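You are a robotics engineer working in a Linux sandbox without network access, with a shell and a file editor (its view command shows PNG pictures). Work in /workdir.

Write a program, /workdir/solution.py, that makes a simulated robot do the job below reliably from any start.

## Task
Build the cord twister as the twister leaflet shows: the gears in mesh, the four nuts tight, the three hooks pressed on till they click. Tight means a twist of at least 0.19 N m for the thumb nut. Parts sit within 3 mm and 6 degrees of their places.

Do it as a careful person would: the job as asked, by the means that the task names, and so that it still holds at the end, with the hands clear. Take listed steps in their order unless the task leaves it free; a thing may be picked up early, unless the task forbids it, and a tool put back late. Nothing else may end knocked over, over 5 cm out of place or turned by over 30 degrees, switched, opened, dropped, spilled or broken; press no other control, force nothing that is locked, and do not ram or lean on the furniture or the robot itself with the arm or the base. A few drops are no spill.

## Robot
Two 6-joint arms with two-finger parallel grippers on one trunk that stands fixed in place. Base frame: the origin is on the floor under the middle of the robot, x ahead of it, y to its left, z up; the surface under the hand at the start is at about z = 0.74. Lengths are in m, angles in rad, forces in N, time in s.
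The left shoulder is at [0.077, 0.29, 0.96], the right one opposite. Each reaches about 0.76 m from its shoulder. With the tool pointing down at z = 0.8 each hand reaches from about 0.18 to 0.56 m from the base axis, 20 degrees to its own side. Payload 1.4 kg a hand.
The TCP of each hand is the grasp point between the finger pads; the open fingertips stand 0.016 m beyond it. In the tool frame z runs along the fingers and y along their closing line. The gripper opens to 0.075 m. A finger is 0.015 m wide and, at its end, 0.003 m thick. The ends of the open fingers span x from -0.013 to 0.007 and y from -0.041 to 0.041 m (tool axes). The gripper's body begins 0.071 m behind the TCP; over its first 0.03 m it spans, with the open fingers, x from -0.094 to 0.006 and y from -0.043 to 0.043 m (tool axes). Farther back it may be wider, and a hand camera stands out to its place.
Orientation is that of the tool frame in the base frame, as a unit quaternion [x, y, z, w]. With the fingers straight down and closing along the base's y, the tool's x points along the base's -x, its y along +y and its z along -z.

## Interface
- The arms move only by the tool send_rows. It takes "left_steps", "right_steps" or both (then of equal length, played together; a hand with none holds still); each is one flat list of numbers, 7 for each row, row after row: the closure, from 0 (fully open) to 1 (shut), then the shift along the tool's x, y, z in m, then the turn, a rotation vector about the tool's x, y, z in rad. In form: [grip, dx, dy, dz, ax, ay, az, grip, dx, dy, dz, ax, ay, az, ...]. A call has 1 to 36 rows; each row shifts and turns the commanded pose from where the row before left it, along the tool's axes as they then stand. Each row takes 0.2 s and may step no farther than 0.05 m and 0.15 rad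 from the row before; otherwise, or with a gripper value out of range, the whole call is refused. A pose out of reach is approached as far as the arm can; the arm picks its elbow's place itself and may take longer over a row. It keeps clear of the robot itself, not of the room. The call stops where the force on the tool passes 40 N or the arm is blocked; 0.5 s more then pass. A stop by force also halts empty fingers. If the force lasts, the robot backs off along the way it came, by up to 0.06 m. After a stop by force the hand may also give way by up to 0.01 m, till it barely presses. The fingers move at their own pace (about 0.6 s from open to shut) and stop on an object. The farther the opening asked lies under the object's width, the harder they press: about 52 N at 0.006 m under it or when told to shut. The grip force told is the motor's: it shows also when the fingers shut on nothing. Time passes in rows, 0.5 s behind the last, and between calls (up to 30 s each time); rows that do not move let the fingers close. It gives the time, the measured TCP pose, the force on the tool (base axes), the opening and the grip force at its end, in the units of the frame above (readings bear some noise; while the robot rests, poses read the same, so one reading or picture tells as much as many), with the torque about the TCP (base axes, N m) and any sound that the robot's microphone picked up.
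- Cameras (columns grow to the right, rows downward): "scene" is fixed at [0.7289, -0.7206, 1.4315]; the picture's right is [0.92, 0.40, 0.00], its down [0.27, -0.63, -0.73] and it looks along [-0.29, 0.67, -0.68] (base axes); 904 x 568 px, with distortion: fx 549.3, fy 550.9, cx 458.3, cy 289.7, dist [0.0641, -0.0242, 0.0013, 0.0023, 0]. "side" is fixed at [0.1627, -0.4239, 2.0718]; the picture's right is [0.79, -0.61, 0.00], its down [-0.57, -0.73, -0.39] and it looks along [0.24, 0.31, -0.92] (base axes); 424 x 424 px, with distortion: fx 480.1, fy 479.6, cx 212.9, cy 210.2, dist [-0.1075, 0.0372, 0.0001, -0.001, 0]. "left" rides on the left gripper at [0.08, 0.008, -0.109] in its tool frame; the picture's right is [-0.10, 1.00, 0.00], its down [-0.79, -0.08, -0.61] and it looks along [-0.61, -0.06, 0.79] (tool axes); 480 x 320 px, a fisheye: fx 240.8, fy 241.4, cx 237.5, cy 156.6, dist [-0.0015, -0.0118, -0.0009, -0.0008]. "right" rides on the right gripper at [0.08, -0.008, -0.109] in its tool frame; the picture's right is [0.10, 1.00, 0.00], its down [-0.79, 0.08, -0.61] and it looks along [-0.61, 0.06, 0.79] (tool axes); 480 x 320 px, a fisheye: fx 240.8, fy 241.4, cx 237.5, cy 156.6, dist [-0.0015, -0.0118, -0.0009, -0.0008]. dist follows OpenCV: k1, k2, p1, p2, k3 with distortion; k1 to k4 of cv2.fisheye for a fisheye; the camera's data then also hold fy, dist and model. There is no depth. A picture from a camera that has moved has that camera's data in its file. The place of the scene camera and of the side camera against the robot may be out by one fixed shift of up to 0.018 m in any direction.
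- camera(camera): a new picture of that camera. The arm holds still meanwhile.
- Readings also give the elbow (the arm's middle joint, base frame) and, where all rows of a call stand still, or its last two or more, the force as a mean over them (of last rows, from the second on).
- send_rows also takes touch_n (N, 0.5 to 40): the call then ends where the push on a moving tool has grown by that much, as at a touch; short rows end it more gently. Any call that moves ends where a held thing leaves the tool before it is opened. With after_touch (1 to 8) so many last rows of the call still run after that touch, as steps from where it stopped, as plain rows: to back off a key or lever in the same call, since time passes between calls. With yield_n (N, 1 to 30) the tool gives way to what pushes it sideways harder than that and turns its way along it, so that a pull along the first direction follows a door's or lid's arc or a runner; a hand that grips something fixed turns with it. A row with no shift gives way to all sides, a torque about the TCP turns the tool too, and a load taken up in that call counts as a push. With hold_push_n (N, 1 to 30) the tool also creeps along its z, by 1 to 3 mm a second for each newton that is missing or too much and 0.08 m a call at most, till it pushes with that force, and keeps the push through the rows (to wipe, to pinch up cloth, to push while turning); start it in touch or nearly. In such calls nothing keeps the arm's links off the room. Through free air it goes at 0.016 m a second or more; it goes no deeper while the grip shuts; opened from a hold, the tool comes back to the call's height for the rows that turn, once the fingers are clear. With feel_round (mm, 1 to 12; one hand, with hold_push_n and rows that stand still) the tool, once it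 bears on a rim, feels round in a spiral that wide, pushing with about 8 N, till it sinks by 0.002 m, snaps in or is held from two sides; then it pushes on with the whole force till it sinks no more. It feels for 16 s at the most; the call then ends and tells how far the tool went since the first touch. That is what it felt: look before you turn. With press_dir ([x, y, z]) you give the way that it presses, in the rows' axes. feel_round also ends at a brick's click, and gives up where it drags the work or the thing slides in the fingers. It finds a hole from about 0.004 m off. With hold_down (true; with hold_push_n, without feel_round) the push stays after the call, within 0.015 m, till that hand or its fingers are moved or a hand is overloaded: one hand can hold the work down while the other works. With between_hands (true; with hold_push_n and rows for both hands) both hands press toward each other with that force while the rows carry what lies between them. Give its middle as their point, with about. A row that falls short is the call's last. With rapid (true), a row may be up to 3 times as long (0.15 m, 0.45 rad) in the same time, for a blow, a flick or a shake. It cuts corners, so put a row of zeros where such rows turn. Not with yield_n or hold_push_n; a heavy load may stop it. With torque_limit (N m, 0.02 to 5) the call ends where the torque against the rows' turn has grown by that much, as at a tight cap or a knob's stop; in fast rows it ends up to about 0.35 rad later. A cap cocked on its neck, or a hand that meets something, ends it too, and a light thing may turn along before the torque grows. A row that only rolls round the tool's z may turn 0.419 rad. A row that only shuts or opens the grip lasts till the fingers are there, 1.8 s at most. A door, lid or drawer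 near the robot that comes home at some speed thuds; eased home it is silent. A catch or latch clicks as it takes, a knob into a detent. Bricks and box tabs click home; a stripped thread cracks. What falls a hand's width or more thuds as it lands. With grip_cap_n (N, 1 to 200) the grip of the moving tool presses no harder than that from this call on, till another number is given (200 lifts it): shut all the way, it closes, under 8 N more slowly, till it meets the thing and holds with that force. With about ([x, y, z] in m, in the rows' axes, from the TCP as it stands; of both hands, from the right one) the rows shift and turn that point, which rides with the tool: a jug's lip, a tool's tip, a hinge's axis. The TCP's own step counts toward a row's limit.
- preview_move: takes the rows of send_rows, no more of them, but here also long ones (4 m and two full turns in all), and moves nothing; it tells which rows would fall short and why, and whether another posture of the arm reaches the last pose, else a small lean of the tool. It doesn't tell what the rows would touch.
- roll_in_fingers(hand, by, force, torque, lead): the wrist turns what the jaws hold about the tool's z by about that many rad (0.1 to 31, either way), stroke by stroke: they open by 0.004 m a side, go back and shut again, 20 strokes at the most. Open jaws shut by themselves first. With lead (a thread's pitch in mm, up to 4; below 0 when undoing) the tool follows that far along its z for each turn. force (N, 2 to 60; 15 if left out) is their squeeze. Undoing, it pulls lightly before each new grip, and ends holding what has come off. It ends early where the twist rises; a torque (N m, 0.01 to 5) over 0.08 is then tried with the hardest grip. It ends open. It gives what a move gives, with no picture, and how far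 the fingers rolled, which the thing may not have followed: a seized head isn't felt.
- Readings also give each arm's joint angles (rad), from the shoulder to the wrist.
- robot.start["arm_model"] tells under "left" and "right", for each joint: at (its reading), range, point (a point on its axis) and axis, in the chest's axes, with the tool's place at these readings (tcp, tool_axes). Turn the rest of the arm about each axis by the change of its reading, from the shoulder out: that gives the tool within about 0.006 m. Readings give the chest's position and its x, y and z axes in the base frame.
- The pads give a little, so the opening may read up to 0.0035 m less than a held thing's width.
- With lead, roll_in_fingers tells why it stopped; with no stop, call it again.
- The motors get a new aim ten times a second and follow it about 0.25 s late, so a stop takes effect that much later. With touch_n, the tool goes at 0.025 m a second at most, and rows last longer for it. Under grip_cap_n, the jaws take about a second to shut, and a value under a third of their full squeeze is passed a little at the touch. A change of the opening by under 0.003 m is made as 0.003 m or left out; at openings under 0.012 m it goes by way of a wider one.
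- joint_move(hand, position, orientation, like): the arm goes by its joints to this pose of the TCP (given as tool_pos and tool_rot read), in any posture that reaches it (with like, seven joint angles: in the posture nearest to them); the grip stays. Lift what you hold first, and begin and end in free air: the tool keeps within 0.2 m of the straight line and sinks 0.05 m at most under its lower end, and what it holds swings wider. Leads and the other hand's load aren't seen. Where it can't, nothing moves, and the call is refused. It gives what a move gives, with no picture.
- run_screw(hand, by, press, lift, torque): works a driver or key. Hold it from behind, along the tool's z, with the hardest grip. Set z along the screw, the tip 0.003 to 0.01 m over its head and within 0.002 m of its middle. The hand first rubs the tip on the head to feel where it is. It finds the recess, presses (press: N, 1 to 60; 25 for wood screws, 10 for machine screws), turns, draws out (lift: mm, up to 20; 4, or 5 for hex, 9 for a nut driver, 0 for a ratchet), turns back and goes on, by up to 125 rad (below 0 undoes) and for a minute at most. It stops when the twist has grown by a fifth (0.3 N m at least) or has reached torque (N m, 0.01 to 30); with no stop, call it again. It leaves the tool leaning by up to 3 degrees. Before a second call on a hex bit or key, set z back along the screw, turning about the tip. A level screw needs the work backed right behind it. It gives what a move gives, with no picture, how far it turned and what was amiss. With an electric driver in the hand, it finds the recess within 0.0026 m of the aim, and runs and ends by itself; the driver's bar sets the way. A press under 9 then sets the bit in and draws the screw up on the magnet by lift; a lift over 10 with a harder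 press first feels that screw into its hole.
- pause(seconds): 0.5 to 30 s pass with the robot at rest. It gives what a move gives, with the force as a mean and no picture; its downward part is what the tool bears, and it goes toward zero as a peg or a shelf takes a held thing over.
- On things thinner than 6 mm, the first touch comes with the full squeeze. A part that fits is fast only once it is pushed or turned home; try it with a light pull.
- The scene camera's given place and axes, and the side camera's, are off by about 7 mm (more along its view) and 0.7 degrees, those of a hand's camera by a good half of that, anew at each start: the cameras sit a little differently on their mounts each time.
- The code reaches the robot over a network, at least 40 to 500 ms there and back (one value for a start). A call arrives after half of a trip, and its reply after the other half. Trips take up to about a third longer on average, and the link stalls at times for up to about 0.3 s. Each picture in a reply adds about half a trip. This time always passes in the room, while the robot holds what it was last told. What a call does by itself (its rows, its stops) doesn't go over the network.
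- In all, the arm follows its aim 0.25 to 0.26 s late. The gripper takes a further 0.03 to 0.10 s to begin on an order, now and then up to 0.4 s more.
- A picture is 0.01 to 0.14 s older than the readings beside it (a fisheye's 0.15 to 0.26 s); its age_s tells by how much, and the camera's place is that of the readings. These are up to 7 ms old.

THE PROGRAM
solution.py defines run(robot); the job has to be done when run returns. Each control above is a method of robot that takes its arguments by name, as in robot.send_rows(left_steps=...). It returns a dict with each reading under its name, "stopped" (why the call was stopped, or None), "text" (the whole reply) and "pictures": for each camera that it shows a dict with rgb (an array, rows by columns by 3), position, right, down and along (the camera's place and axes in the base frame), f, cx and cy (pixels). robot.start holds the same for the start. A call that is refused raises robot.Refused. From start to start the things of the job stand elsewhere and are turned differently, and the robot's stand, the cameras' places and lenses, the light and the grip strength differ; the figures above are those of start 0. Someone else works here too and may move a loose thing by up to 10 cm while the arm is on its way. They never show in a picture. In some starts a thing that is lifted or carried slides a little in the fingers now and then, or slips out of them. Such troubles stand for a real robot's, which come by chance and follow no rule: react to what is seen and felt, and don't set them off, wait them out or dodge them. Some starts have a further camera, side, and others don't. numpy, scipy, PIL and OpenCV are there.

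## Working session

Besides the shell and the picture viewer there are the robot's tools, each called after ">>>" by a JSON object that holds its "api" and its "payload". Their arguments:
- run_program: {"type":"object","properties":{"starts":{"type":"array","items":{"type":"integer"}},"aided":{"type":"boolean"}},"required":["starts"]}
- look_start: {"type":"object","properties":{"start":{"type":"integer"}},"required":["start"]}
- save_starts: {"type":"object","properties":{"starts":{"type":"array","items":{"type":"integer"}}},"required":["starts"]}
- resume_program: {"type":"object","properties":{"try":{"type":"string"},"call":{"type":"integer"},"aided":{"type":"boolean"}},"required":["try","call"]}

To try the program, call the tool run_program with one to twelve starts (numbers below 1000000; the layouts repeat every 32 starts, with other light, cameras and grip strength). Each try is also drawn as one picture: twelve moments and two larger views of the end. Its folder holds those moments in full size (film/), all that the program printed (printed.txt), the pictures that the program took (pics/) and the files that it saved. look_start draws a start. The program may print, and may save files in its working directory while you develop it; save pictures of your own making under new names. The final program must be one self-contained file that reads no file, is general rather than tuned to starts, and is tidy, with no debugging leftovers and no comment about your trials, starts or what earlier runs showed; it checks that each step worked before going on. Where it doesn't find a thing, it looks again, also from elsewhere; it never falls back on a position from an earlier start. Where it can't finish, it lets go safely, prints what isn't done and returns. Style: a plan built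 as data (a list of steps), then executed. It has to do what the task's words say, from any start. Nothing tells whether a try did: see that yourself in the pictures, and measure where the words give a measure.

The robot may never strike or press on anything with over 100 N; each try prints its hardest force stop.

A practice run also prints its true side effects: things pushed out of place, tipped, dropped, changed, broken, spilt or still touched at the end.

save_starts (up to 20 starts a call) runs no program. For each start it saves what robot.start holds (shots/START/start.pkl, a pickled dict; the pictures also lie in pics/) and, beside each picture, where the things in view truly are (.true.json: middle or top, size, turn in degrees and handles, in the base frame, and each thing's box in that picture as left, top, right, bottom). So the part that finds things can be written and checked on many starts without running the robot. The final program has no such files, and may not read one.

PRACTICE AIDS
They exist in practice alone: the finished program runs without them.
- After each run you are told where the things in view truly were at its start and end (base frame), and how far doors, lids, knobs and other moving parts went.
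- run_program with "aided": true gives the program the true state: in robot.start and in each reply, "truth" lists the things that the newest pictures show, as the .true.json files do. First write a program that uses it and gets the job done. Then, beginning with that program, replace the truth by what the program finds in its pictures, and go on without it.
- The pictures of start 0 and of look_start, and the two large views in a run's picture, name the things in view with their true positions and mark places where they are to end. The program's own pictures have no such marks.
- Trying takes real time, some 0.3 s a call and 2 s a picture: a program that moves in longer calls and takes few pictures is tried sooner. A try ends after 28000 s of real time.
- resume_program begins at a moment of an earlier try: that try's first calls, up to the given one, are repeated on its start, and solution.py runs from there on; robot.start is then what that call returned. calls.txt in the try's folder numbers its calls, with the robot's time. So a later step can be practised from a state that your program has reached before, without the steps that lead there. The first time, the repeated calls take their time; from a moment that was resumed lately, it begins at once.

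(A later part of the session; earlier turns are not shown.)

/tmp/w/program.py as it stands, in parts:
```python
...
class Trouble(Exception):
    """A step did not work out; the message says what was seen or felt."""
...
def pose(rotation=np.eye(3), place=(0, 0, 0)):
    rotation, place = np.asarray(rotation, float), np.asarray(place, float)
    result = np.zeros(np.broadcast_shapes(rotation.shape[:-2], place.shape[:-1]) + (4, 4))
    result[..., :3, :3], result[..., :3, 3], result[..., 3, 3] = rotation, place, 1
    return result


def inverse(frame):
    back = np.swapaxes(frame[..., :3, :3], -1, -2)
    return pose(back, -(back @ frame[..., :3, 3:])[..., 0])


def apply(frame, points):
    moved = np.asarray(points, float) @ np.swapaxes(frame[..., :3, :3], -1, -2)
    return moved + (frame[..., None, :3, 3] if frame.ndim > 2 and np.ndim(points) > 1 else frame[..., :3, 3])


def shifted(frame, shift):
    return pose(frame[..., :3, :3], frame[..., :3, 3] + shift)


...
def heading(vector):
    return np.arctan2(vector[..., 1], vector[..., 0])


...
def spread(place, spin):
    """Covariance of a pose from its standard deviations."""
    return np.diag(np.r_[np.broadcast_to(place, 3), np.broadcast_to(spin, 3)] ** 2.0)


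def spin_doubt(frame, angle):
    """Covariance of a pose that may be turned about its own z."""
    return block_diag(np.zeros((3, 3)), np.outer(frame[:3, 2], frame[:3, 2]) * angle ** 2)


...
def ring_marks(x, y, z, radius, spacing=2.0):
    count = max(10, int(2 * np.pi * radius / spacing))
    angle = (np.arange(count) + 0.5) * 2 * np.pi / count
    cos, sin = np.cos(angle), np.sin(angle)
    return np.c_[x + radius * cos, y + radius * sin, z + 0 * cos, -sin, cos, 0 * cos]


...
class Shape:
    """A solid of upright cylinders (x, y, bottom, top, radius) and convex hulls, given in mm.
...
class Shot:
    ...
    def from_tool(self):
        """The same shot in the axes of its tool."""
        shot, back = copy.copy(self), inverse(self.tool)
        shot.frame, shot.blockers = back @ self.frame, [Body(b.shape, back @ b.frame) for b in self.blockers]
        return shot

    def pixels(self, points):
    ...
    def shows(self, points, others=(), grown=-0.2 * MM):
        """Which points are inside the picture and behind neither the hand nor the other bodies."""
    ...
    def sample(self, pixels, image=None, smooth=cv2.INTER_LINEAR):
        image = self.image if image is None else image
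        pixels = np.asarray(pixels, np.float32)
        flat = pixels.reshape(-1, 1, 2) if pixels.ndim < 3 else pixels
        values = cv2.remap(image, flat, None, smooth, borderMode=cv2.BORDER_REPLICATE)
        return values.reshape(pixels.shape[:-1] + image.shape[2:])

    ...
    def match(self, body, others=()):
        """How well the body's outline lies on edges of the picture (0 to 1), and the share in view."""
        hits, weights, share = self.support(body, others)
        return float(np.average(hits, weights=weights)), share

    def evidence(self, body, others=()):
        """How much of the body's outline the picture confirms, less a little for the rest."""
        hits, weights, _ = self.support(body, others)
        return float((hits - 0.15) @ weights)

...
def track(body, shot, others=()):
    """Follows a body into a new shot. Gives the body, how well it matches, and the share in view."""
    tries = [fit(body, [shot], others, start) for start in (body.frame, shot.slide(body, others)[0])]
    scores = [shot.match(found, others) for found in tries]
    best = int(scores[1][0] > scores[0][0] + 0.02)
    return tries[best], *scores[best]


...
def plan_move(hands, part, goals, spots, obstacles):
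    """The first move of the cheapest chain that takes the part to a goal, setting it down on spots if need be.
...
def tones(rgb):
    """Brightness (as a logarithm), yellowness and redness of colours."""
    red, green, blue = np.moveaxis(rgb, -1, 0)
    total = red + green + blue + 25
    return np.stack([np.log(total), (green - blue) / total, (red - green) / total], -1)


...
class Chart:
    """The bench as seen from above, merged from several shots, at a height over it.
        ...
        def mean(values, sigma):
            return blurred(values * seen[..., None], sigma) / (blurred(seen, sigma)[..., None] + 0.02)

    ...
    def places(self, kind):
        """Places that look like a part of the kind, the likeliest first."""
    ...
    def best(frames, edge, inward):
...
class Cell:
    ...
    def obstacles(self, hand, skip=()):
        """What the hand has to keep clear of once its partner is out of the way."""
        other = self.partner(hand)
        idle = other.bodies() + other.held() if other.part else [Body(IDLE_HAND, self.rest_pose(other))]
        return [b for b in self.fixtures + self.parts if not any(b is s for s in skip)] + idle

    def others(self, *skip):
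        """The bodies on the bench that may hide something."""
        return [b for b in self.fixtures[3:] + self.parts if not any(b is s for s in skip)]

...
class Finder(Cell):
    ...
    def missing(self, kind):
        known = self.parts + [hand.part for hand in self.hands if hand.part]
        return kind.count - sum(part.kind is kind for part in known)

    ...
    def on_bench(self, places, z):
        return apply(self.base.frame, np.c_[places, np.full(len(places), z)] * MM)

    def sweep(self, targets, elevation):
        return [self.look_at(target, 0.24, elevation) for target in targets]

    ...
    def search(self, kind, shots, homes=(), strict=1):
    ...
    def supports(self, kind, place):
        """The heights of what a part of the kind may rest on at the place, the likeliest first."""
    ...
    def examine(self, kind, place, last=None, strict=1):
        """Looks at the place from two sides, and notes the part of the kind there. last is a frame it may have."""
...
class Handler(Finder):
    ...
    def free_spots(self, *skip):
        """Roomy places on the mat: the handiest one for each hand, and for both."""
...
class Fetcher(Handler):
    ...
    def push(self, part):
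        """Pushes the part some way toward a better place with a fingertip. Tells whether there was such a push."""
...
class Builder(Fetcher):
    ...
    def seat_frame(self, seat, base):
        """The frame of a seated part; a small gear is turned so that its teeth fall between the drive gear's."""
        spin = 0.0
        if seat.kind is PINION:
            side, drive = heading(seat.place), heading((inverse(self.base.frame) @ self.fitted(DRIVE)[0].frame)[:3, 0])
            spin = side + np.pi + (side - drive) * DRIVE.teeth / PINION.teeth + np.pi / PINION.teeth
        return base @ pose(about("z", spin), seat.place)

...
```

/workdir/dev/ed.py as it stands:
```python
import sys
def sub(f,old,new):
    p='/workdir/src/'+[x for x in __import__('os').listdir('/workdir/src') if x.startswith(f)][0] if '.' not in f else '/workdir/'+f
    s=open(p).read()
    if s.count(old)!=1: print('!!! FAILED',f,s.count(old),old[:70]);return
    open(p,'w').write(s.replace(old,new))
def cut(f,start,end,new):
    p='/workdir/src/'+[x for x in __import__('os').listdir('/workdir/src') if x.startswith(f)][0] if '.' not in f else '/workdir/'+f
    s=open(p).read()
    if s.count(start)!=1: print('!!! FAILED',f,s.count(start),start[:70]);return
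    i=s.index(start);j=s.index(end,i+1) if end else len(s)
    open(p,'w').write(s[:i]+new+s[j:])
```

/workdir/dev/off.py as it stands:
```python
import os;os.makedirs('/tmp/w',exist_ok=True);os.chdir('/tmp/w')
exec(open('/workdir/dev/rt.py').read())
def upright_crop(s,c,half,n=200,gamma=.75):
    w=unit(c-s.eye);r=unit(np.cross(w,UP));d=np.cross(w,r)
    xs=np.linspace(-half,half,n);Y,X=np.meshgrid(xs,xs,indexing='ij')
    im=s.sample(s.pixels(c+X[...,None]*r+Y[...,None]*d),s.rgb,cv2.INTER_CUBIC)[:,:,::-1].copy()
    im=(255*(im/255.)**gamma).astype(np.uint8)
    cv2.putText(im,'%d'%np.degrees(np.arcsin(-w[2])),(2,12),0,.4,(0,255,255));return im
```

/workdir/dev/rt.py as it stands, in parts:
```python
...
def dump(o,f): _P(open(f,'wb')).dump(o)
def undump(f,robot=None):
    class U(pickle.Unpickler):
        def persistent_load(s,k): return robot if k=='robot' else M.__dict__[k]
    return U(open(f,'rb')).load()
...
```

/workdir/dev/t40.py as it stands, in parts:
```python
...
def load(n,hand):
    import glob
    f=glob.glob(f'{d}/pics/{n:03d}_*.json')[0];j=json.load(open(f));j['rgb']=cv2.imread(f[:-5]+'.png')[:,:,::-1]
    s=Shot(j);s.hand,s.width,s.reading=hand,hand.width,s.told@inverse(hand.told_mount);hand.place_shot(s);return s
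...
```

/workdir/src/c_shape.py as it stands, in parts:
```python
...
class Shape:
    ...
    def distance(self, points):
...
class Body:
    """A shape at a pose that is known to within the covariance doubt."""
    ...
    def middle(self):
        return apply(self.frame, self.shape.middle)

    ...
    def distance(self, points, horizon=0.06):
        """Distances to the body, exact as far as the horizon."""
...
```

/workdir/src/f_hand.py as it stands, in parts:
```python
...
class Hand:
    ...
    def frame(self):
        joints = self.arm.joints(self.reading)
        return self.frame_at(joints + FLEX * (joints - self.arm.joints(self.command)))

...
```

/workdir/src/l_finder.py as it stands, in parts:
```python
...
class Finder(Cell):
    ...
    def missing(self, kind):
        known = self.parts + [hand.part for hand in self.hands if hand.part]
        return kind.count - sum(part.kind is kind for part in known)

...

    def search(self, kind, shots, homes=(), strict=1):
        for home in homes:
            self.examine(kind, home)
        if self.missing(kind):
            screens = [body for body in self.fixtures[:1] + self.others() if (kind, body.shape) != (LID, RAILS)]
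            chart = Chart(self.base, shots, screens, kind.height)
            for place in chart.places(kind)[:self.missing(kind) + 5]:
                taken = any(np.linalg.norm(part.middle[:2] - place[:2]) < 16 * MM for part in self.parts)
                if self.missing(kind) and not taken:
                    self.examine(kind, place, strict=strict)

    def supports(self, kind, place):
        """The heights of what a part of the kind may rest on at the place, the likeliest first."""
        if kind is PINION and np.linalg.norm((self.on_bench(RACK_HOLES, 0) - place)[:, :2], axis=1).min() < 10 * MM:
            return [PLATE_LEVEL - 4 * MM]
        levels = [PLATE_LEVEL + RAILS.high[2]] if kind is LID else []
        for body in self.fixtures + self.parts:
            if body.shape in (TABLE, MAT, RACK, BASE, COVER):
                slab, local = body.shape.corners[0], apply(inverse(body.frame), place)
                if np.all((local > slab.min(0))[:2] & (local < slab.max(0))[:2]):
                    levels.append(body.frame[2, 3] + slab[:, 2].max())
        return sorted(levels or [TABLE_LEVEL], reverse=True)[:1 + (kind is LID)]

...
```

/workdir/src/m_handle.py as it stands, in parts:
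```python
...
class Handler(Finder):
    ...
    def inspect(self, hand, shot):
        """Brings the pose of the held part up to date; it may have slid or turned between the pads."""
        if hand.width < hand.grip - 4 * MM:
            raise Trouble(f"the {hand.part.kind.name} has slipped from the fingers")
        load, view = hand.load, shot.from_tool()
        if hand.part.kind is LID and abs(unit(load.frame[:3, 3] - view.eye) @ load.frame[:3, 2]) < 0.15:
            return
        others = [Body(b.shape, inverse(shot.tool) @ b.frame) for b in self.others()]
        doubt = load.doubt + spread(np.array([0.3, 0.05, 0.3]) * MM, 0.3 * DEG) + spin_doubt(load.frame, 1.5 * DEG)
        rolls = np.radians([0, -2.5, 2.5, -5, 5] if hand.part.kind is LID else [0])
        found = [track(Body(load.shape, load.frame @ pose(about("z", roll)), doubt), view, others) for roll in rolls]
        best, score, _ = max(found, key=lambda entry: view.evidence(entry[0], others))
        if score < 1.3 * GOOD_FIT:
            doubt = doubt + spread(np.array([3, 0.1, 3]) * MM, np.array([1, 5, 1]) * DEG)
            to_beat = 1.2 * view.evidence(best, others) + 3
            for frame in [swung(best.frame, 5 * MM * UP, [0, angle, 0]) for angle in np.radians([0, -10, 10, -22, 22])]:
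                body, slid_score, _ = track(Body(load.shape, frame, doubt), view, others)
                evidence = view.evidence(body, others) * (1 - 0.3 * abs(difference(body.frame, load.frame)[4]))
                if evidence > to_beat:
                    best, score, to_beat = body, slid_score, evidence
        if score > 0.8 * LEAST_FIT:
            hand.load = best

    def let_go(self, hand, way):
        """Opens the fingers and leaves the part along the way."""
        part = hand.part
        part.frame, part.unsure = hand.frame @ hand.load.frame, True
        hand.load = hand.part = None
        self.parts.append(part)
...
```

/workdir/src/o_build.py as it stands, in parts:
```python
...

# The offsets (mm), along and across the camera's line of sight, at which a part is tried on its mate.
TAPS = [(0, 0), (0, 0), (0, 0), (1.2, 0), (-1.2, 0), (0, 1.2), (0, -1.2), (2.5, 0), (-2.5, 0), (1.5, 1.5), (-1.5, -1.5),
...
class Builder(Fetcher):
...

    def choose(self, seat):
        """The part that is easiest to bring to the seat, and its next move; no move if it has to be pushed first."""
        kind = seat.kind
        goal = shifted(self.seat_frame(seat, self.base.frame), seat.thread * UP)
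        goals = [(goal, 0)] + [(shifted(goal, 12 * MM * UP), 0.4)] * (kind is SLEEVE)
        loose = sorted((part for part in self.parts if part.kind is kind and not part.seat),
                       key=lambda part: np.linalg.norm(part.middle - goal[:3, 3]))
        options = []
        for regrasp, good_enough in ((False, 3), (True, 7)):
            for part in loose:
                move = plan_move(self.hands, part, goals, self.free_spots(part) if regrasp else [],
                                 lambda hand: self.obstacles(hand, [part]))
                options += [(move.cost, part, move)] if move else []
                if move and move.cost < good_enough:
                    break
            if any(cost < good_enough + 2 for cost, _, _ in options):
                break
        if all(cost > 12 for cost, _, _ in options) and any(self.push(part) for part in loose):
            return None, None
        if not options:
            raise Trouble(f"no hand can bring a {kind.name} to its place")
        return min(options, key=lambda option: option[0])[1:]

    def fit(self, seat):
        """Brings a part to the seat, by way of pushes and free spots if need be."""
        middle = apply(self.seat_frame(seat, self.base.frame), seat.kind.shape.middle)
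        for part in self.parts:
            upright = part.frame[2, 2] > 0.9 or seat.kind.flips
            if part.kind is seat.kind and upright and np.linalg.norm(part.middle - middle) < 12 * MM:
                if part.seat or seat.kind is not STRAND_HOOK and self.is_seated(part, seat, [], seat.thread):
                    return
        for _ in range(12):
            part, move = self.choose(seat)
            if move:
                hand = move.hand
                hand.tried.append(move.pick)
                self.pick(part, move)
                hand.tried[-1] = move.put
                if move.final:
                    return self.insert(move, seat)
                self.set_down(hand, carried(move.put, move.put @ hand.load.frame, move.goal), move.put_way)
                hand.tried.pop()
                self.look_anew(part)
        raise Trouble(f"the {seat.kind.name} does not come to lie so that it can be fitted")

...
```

```bash
cd /workdir && cat > /tmp/e2.py <<'EOF'
exec(open('/workdir/dev/ed.py').read())
cut('o','# The offsets (mm), along','TIGHT = ','''# The offsets (mm), along and across the camera's line of sight, at which a part is tried on its mate. Under a push
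# the soft wrist lets it creep away from the camera, so most of them lie on the near side.
TAPS = [(-0.3, 0), (-0.3, 0), (-1.3, 0), (-2.4, 0), (0.8, 0), (-1, 1.2), (-1, -1.2), (0, 0), (-3.5, 0), (2.2, 0),
        (0.5, 1.5), (0.5, -1.5), (-2.4, 1.3), (-2.4, -1.3)]
''')
cut('o','    def choose(self, seat):','    def fit(self, seat):','''    def moves_for(self, parts, goals):
        """Next moves that take the parts toward the goals, with their costs and parts. It stops at a good one."""
        options = []
        for regrasp, good_enough in ((False, 3), (True, 7)):
            for part in parts:
                move = plan_move(self.hands, part, goals, self.free_spots(part) if regrasp else [],
                                 lambda hand: self.obstacles(hand, [part]))
                options += [(move.cost, part, move)] if move else []
                if move and move.cost < good_enough:
                    break
            if any(cost < good_enough + 2 for cost, _, _ in options):
                break
        return options

    def choose(self, seat):
        """The part that is easiest to bring to the seat, and its next move; no move if it had to be pushed first.

        A part that has come to lie on the base is in the way, and goes first.
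        """
        kind = seat.kind
        goal = shifted(self.seat_frame(seat, self.base.frame), seat.thread * UP)
        goals = [(goal, 0)] + [(shifted(goal, 12 * MM * UP), 0.4)] * (kind is SLEEVE)
        loose = sorted((part for part in self.parts if part.kind is kind and not part.seat),
                       key=lambda part: np.linalg.norm(part.middle - goal[:3, 3]))
        strays = [part for part in loose if Body(TWISTER, self.base.frame).distance(part.middle[None])[0] < 5 * MM]
        for parts in (strays, loose):
            options = self.moves_for(parts, goals)
            if all(cost > 12 for cost, _, _ in options) and any(self.push(part) for part in parts):
                return None, None
            if options:
                return min(options, key=lambda option: option[0])[1:]
        self.doubt(loose)
        raise Trouble(f"no hand can bring a {kind.name} to its place")

''')
sub('m','''        if score > 0.8 * LEAST_FIT:
            hand.load = best
''','''        if score > 0.8 * LEAST_FIT:
            hand.load = best
        if hand.part.kind is THUMB_NUT:
            other_way_up = track(Body(NUT, best.frame @ pose(FLIPPED, 2 * THUMB_NUT.core), doubt), view, others)[0]
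            if view.evidence(other_way_up, others) > 1.2 * view.evidence(best, others) + 5:
                hand.load = other_way_up
                raise Trouble("the nut is the other way up")
''')
EOF
python /tmp/e2.py; cat /tmp/t64_*.txt; python -c "
import pickle
for k in (0,1): print(len(pickle.load(open(f'/tmp/hooks_{k}.pkl','rb'))))"; grep -c "IDENT.*hook" runs/03[345]_*/log.txt | awk -F: '{s+=$2} END{print s}'; cat src/c_shape.py
```

```text
79
75
231

# ---------------------------------------------------------------- shapes

WIRE_RADIUS = 1.0 * MM


def box(low, high):
    return np.array(list(itertools.product(*zip(low, high))), float)


def path_marks(points, spacing=2.0):
    """Evenly spread points with their directions along a polyline."""
    points = np.asarray(points, float)
    lengths = np.r_[0, np.cumsum(np.linalg.norm(np.diff(points, axis=0), axis=1))]
    count = max(2, int(round(lengths[-1] / spacing)))
    at = (np.arange(count) + 0.5) * lengths[-1] / count
    piece = np.searchsorted(lengths, at) - 1
    direction = unit(points[piece + 1] - points[piece])
    return np.c_[points[piece] + direction * (at - lengths[piece])[:, None], direction]


def ring_marks(x, y, z, radius, spacing=2.0):
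    count = max(10, int(2 * np.pi * radius / spacing))
    angle = (np.arange(count) + 0.5) * 2 * np.pi / count
    cos, sin = np.cos(angle), np.sin(angle)
    return np.c_[x + radius * cos, y + radius * sin, z + 0 * cos, -sin, cos, 0 * cos]


def square_marks(half_x, half_y, z, spacing=4.0):
    corners = [(half_x * a, half_y * b, z) for a, b in ((1, 1), (-1, 1), (-1, -1), (1, -1), (1, 1))]
    return np.vstack([path_marks(corners[i:i + 2], spacing)[1:-1] for i in range(4)])


class Shape:
    """A solid of upright cylinders (x, y, bottom, top, radius) and convex hulls, given in mm.

    marks are points and directions of its sharp edges, and sides the cylinders whose outline shows.
    wire is the middle line of a thin wire on it. bulk is a plainer shape around it, for keeping clear of it.
    """

    def __init__(self, cylinders=(), hulls=(), marks=(), sides=None, wire=None, bulk=None):
        self.bulk = bulk or self
        self.wire = np.zeros((0, 6)) if wire is None else path_marks(wire) * [MM, MM, MM, 1, 1, 1]
        self.cylinders = np.array(cylinders, float).reshape(-1, 5) * MM
        self.sides = self.cylinders if sides is None else np.array(sides, float).reshape(-1, 5) * MM
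        self.corners = [np.array(corners, float) * MM for corners in hulls]
        self.hulls = [np.unique(ConvexHull(c).equations.round(7), axis=0) for c in self.corners]
        self.marks = np.vstack([np.zeros((0, 6)), *marks]) * [MM, MM, MM, 1, 1, 1]
        rims = [ring_marks(x, y, z, r, 5 * MM)[:, :3] for x, y, low, top, r in self.cylinders
                for z in np.linspace(low, top, 2 + int((top - low) / 0.012))]
        self.skin = np.vstack(rims + self.corners + [self.wire[:, :3]])
        self.low, self.high = self.skin.min(0), self.skin.max(0)
        self.middle = (self.low + self.high) / 2
        self.radius = np.linalg.norm(self.skin - self.middle, axis=1).max()

    def edges(self, eye):
        across = np.c_[WIRE_RADIUS * unit(np.cross(self.wire[:, 3:], eye - self.wire[:, :3])), 0 * self.wire[:, 3:]]
        found = [self.marks, self.wire + across, self.wire - across]
        for x, y, low, top, radius in self.sides:
            offset = eye[:2] - (x, y)
            half = np.arccos(min(radius / (np.linalg.norm(offset) + 1e-9), 1))
            count = max(2, int((top - low) / (2 * MM)))
            z = low + (np.arange(count) + 0.5) * (top - low) / count
            for angle in heading(offset) + np.array([-half, half]):
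                found.append(np.c_[0 * z + x + radius * np.cos(angle), 0 * z + y + radius * np.sin(angle),
                                   z, 0 * z, 0 * z, 0 * z + 1])
        found = np.vstack(found)
        return found[:, :3], found[:, 3:]

    def hides(self, eye, points, grown=-0.2 * MM):
        """Which of the points lie behind the solid, seen from eye."""
        ray = points - eye
        ray = np.where(abs(ray) < 1e-9, 1e-9, ray)
        hidden = np.zeros(len(points), bool)
        for x, y, low, top, radius in self.cylinders:
            offset = eye[:2] - (x, y)
            a, b = (ray[:, :2] ** 2).sum(1), ray[:, :2] @ offset
            square = b * b - a * (offset @ offset - (radius + grown) ** 2)
            root = np.sqrt(np.maximum(square, 0))
            ends = np.sort((np.array([low - grown, top + grown]) - eye[2]) / ray[:, 2:], axis=1)
            enter, leave = np.maximum((-b - root) / a, ends[:, 0]), np.minimum((-b + root) / a, ends[:, 1])
            hidden |= (square > 0) & (np.maximum(enter, 0) < np.minimum(leave, 1))
        for planes in self.hulls:
            slope = ray @ planes[:, :3].T
            slope = np.where(abs(slope) < 1e-12, 1e-12, slope)
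            cut = (grown - planes[:, :3] @ eye - planes[:, 3]) / slope
            hidden |= np.where(slope < 0, cut, 0).max(1) < np.where(slope > 0, cut, 1).min(1).clip(None, 1)
        return hidden

    def distance(self, points):
        nearest = np.full(len(points), 1.0)
        for x, y, low, top, radius in self.cylinders:
            out = np.hypot(points[:, 0] - x, points[:, 1] - y) - radius
            over = np.maximum(low - points[:, 2], points[:, 2] - top)
            nearest = np.minimum(nearest, np.where((out > 0) & (over > 0), np.hypot(out, over), np.maximum(out, over)))
        for planes in self.hulls:
            nearest = np.minimum(nearest, (points @ planes[:, :3].T + planes[:, 3]).max(1))
        return nearest


class Body:
    """A shape at a pose that is known to within the covariance doubt."""

    def __init__(self, shape, frame, doubt=None):
        self.shape, self.frame, self.doubt = shape, frame, doubt

    @property
    def middle(self):
        return apply(self.frame, self.shape.middle)

    def hides(self, eye, points, **grown):
        back = inverse(self.frame)
        return self.shape.hides(apply(back, eye), apply(back, points), **grown)

    def distance(self, points, horizon=0.06):
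        """Distances to the body, exact as far as the horizon."""
        local, shape = apply(inverse(self.frame), points), self.shape.bulk
        near = ((local > shape.low - horizon) & (local < shape.high + horizon)).all(-1)
        found = np.full(near.shape, horizon)
        found[near] = np.minimum(shape.distance(local[near]), horizon)
        return found
```

```bash
cd /workdir && cat > dev/t66.py <<'EOF'
exec(open('/workdir/dev/off.py').read())
R=[]
for f in sorted(glob.glob('/workdir/runs/035_*/ins/*.pkl')):
    load,kind,shot,oth,T=undump(f)
    if kind is not THUMB_NUT: continue
    view=shot.from_tool();others=[Body(b.shape,inverse(shot.tool)@b.frame) for b in oth]
    doubt=load.doubt+spread(np.array([0.3,0.05,0.3])*MM,0.3*DEG)+spin_doubt(load.frame,1.5*DEG)
    best,sc,sh=track(Body(load.shape,load.frame,doubt),view,others)
    fl=track(Body(NUT,best.frame@pose(FLIPPED,2*THUMB_NUT.core),doubt),view,others)[0]
    a,b=view.evidence(best,others),view.evidence(fl,others)
    R.append((b-1.2*a,a,b,sc,sh,f[18:]))
for r in sorted(R,reverse=True)[:14]: print('%.1f a %.1f b %.1f sc %.2f sh %.2f %s'%r)
print(len(R))
EOF
python dev/t66.py; cat /tmp/t64_*.txt
```

```text
9.1 a 16.1 b 28.4 sc 0.45 sh 0.74 start43/ins/113.pkl
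7.9 a 12.9 b 23.4 sc 0.37 sh 0.77 start43/ins/110.pkl
6.6 a 14.7 b 24.2 sc 0.40 sh 0.78 start43/ins/111.pkl
4.8 a 15.5 b 23.4 sc 0.41 sh 0.78 start43/ins/109.pkl
1.6 a 5.0 b 7.6 sc 0.53 sh 0.36 start52/ins/106.pkl
1.0 a 5.2 b 7.3 sc 0.55 sh 0.36 start52/ins/110.pkl
0.4 a 4.2 b 5.5 sc 0.62 sh 0.24 start58/ins/124.pkl
0.4 a 6.3 b 8.0 sc 0.57 sh 0.36 start52/ins/108.pkl
0.4 a 3.1 b 4.1 sc 0.60 sh 0.23 start49/ins/123.pkl
0.4 a 3.6 b 4.7 sc 0.51 sh 0.29 start43/ins/112.pkl
0.3 a -0.3 b -0.1 sc 0.11 sh 0.16 start49/ins/154.pkl
0.3 a 2.4 b 3.2 sc 0.94 sh 0.09 start61/ins/126.pkl
0.1 a 4.0 b 4.9 sc 0.96 sh 0.11 start61/ins/124.pkl
0.0 a 2.9 b 3.5 sc 0.39 sh 0.26 start49/ins/139.pkl
328
```

```bash
cd /workdir && cat > /tmp/e3.py <<'EOF'
exec(open('/workdir/dev/ed.py').read())
sub('m','view.evidence(best, others) + 5:','view.evidence(best, others) + 3.5:')
sub('o','''        self.doubt(loose)
''','''        self.search(kind, self.sweep(self.on_bench(SWEEP, -30), 75), more=1)
''')
sub('o','''        A part that has come to lie on the base is in the way, and goes first.
''','''        A part that has come to lie on the base is in the way, and goes first. If none can be had, it may be that a mark
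        on the bench was taken for a part, so the bench is searched for one more.
''')
sub('l','return kind.count - sum(part.kind is kind for part in known)','return max(0, kind.count - sum(part.kind is kind for part in known))')
cut('l','    def search(self','    def supports(','''    def search(self, kind, shots, homes=(), strict=1, more=0):
        """Examines the homes and what looks like the kind in the shots, till the missing parts and more are found."""
        for home in homes:
            self.examine(kind, home)
        wanted = self.missing(kind) + more
        if wanted:
            screens = [body for body in self.fixtures[:1] + self.others() if (kind, body.shape) != (LID, RAILS)]
            chart = Chart(self.base, shots, screens, kind.height)
            for place in chart.places(kind)[:wanted + 5]:
                taken = any(np.linalg.norm(part.middle[:2] - place[:2]) < 16 * MM for part in self.parts)
                if wanted and not taken:
                    wanted -= self.examine(kind, place, strict=strict)

''')
EOF
python /tmp/e3.py; sleep 120; cat /tmp/t64_*.txt
```

```text
done 114
done 117
```

```bash
cd /workdir && cat > dev/t67.py <<'EOF'
exec(open('/workdir/dev/off.py').read())
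D=pickle.load(open('/tmp/hooks_0.pkl','rb'))+pickle.load(open('/tmp/hooks_1.pkl','rb'))
BARREL=Shape([(0,0,0,17,8.7)],marks=[ring_marks(0,0,z,r) for z,r in ((0,8.7),(17,8.7))])
def sheen(shot,body,others):
    eye=apply(inverse(body.frame),shot.eye)
    a,z=np.meshgrid(heading(eye)+np.arcsin(np.linspace(-.8,.8,11)),np.linspace(3,14,6)*MM)
    pts=apply(body.frame,np.dstack([8.7*MM*np.cos(a),8.7*MM*np.sin(a),z]).reshape(-1,3))
    vis=shot.shows(pts,others).mean()
    L=tones(shot.sample(shot.pixels(pts)))[:,0].reshape(a.shape)
    prof=np.median(L,0);rough=np.abs(L-prof).mean();d=np.abs(np.diff(prof))
    return np.ptp(prof),rough,np.median(d),vis
rows=[];ims={0:[],1:[]}
for f,F,s,dist,near in D:
    if s<.3: continue
    kind,place,level,shots,others,T=undump(f)
    b=Body(HOOK,F,spread(.003,.01));bs=[track(b,sh,others)[0] for sh in shots]
    X=np.array([sheen(sh,x,others) for sh,x in zip(shots,bs)]);Y=[sh.match(Body(BARREL,x.frame),others)[0] for sh,x in zip(shots,bs)]
    rows.append((dist<.014,s,X,Y,f[14:],dist,near,np.degrees(np.arccos(F[2,2]))))
pickle.dump(rows,open('/tmp/hookfeat.pkl','wb'))
for ok in (True,False):
    R=sorted([r for r in rows if r[0]==ok],key=lambda r:r[1] if ok else -r[1]);print(ok,len(R))
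    for r in R[:22]: print('%.2f'%r[1],'ptp',r[2][:,0].round(2),'rough',r[2][:,1].round(2),'md',r[2][:,2].round(3),'vis',r[2][:,3].round(1),'bar',np.round(r[3],2),r[4][2:-4].replace('_start','/').replace('/id',''),'d%.0f n%.0f t%.0f'%(r[5]*1e3,r[6]*1e3,r[7]))
print('missed',[(f[16:-4],round(s,2),round(near*1e3)) for f,F,s,dist,near in D if near<.03 and (dist>=.014 or s<.3)])
EOF
python dev/t67.py | sed 's/  */ /g'
```

```text
True 149
0.37 ptp [0.15 0.46] rough [0.2 0.16] md [0.024 0.032] vis [1. 1.] bar [0.49 0.35] 4/39/036 d12 n5 t89
0.38 ptp [0.72 1. ] rough [0.08 0.08] md [0.036 0.081] vis [1. 1.] bar [0.28 0.33] 4/42/163 d4 n19 t80
0.42 ptp [1.11 0.83] rough [0.04 0.03] md [0.156 0.119] vis [1. 1.] bar [0.33 0.35] 5/57/044 d9 n40 t89
0.43 ptp [0.76 0.36] rough [0.05 0.01] md [0.115 0.068] vis [1. 1.] bar [0.53 0.3 ] 4/46/045 d6 n5 t87
0.43 ptp [0.94 0.32] rough [0.03 0.03] md [0.07 0.04] vis [1. 1.] bar [0.56 0.27] 5/57/050 d10 n37 t97
0.44 ptp [0.37 0.89] rough [0.02 0.01] md [0.045 0.14 ] vis [1. 1.] bar [0.46 0.48] 4/48/026 d7 n20 t83
0.45 ptp [0.99 0.86 0.38] rough [0.02 0.01 0.02] md [0.15 0.127 0.058] vis [1. 1. 1.] bar [0.4 0.32 0.42] 5/57/046 d9 n8 t91
0.45 ptp [0.74 0.85 0.5 ] rough [0.02 0.02 0.02] md [0.142 0.145 0.073] vis [1. 1. 1.] bar [0.4 0.36 0.48] 4/42/165 d4 n3 t90
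0.46 ptp [0.51 1.36] rough [0.03 0.07] md [0.052 0.109] vis [1. 1.] bar [0.4 0.53] 5/36/057 d4 n15 t87
0.46 ptp [0.09 0.06] rough [0.04 0.05] md [0.012 0.006] vis [1. 1.] bar [0.34 0.54] 4/45/155 d3 n12 t1
0.46 ptp [0.95 0.92 0.18] rough [0.03 0.02 0.01] md [0.157 0.044 0.036] vis [1. 1. 1.] bar [0.57 0.52 0.44] 4/48/033 d5 n4 t95
0.46 ptp [0.26 0.26 0.27] rough [0.05 0.06 0.09] md [0.047 0.031 0.034] vis [1. 1. 1.] bar [0.55 0.44 0.55] 3/27/049 d4 n21 t2
0.47 ptp [0.37 0.92 0.64] rough [0.01 0.01 0.02] md [0.047 0.139 0.081] vis [1. 1. 1.] bar [0.41 0.45 0.63] 4/48/028 d6 n7 t85
0.47 ptp [0.93 0.92] rough [0.03 0.03] md [0.134 0.03 ] vis [1. 1.] bar [0.54 0.49] 4/48/031 d10 n18 t94
0.47 ptp [0.34 1.26 0.35] rough [0.01 0.03 0.01] md [0.063 0.122 0.046] vis [0.9 1. 1. ] bar [0.78 0.5 0.34] 3/15/067 d6 n19 t88
0.47 ptp [0.39 0.98 0.98] rough [0.01 0.01 0.02] md [0.065 0.162 0.137] vis [1. 1. 1.] bar [0.55 0.49 0.51] 4/39/033 d2 n22 t91
0.48 ptp [0.38 1.02] rough [0.01 0.02] md [0.065 0.138] vis [1. 1.] bar [0.39 0.52] 4/42/152 d3 n2 t91
0.48 ptp [0.63 0.82] rough [0.01 0.02] md [0.071 0.149] vis [1. 1.] bar [0.57 0.51] 4/42/030 d4 n16 t92
0.48 ptp [0.72 0.67 0.44] rough [0.01 0.02 0.01] md [0.117 0.128 0.064] vis [1. 1. 1.] bar [0.4 0.67 0.5 ] 4/46/053 d4 n9 t92
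0.48 ptp [0.09 0.06 0.26] rough [0.04 0.05 0.06] md [0.013 0.013 0.015] vis [1. 1. 1.] bar [0.33 0.56 0.64] 4/45/157 d3 n12 t3
0.48 ptp [0.77 0.91] rough [0.02 0.02] md [0.097 0.18 ] vis [1. 1.] bar [0.57 0.45] 4/42/028 d2 n9 t92
0.49 ptp [1.1 0.56] rough [0.04 0.02] md [0.092 0.074] vis [1. 1.] bar [0.4 0.49] 3/27/028 d5 n23 t92
False 28
0.52 ptp [0.1 0.14 0.23] rough [0.03 0.03 0.01] md [0.01 0.015 0.012] vis [0.8 0.8 0.5] bar [0.48 0.56 0.28] 5/61/047 d132 n109 t74
0.47 ptp [0.08 0.55] rough [0.1 0.29] md [0.008 0.004] vis [1. 1.] bar [0.57 0.51] 5/49/030 d19 n10 t59
0.47 ptp [0.38 0.97] rough [0.01 0.02] md [0.064 0.168] vis [1. 1.] bar [0.6 0.4] 4/39/031 d21 n13 t95
0.46 ptp [0.18 0.42] rough [0.05 0.11] md [0.032 0.022] vis [1. 1.] bar [0.72 0.3 ] 3/15/065 d20 n44 t49
0.43 ptp [0.08 0.03] rough [0.03 0.05] md [0.008 0.01 ] vis [1. 1.] bar [0.35 0.43] 5/61/045 d109 n79 t55
0.41 ptp [0.75 0.35] rough [0.18 0.22] md [0.075 0.041] vis [0.7 0.7] bar [0.34 0.37] 4/39/061 d185 n181 t117
0.41 ptp [0.72 0.93 0.73] rough [0.08 0.08 0.07] md [0.051 0.064 0.091] vis [1. 1. 1.] bar [0.37 0.28 0.29] 4/39/053 d501 n496 t88
0.39 ptp [0.67 0.78] rough [0.05 0.08] md [0.031 0.054] vis [0.5 0.9] bar [0.17 0.39] 3/19/033 d121 n104 t91
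0.39 ptp [0.61 0.33 0.26] rough [0.01 0.04 0.01] md [0.057 0.026 0.013] vis [0.7 1. 0. ] bar [0.3 0.3 0.38] 3/19/035 d121 n106 t12
0.38 ptp [0.47 2.04] rough [0.08 0.08] md [0.03 0.098] vis [0. 0.5] bar [0.68 0.16] 4/48/036 d357 n351 t91
0.38 ptp [1.01 0.66] rough [0.23 0.16] md [0.16 0.094] vis [0.2 1. ] bar [0.68 0.37] 3/1/030 d521 n520 t118
0.38 ptp [0.72 0.9 ] rough [0.06 0.08] md [0.047 0.044] vis [1. 1.] bar [0.35 0.27] 4/39/051 d496 n508 t88
0.37 ptp [0.15 0.41 0.4 ] rough [0.21 0.18 0.12] md [0.027 0.038 0.01 ] vis [1. 1. 1.] bar [0.49 0.38 0.41] 4/39/038 d19 n12 t86
0.36 ptp [0.83 0.83] rough [0.36 0.25] md [0.092 0.175] vis [1. 0.4] bar [0.15 0.7 ] 4/39/046 d392 n383 t68
0.36 ptp [1.17 0.41 1.44] rough [0.54 0.18 0.03] md [0.129 0.045 0.009] vis [0.7 0.3 0.1] bar [0.53 0.47 0.57] 5/61/053 d73 n47 t87
0.35 ptp [1.13 0.6 ] rough [0.17 0.25] md [0.086 0.047] vis [0.9 0.8] bar [0.47 0.25] 4/48/053 d405 n407 t94
0.35 ptp [0.1 0.69] rough [0.01 0.07] md [0.008 0.074] vis [1. 1.] bar [0.21 0.29] 3/15/059 d48 n55 t115
0.35 ptp [0.54 0.41 1.38] rough [0.13 0.1 0.08] md [0.031 0.021 0.122] vis [0.1 0.4 0.7] bar [0.37 0.33 0.4 ] 4/39/063 d186 n185 t78
0.34 ptp [0.48 0.54 0.35] rough [0.19 0.13 0.14] md [0.038 0.079 0.058] vis [0.1 0.7 0. ] bar [0.23 0.25 0.68] 4/48/045 d494 n500 t97
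0.33 ptp [0.1 1.56 0.35] rough [0.09 0.34 0.49] md [0.011 0.284 0.04 ] vis [1. 1. 0.1] bar [0.3 0.19 0.29] 5/36/037 d404 n402 t94
0.33 ptp [0.52 0.95] rough [0.18 0.13] md [0.029 0.098] vis [0.1 0.7] bar [0.34 0.18] 4/48/043 d500 n491 t90
0.32 ptp [0.2 0.34 0.42] rough [0.23 0.3 0.23] md [0.039 0.026 0.024] vis [1. 1. 1.] bar [0.25 0.39 0.4 ] 3/21/031 d129 n129 t83
missed [('4_start39/id/031', np.float64(0.47), 13), ('4_start39/id/038', np.float64(0.37), 12), ('4_start46/id/051', np.float64(0.28), 20), ('5_start49/id/030', np.float64(0.47), 10)]
```

```bash
cd /workdir && wc -l src/*.py && cat solution.py && python dev/chk.py
```

```text
   120 src/a_head.py
    61 src/b_arm.py
   122 src/c_shape.py
    64 src/d_parts.py
   197 src/e_vision.py
   283 src/f_hand.py
    80 src/g_space.py
    76 src/h_calibrate.py
   217 src/i_grasp.py
   207 src/j_find.py
   153 src/k_cell.py
   115 src/l_finder.py
   159 src/m_handle.py
   155 src/n_push.py
   340 src/o_build.py
    44 src/z_plan.py
  2393 total
LIMIT=2200
SKIP=lambda n:n.startswith('tighten') and n[-1]!='41'[START%2]
exec(open('/workdir/dev/h.py').read())
undefined {}
unused []
self.x undefined set()
attrs unused set()
long [1264, 1663, 1827, 2365] lines 2393
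```

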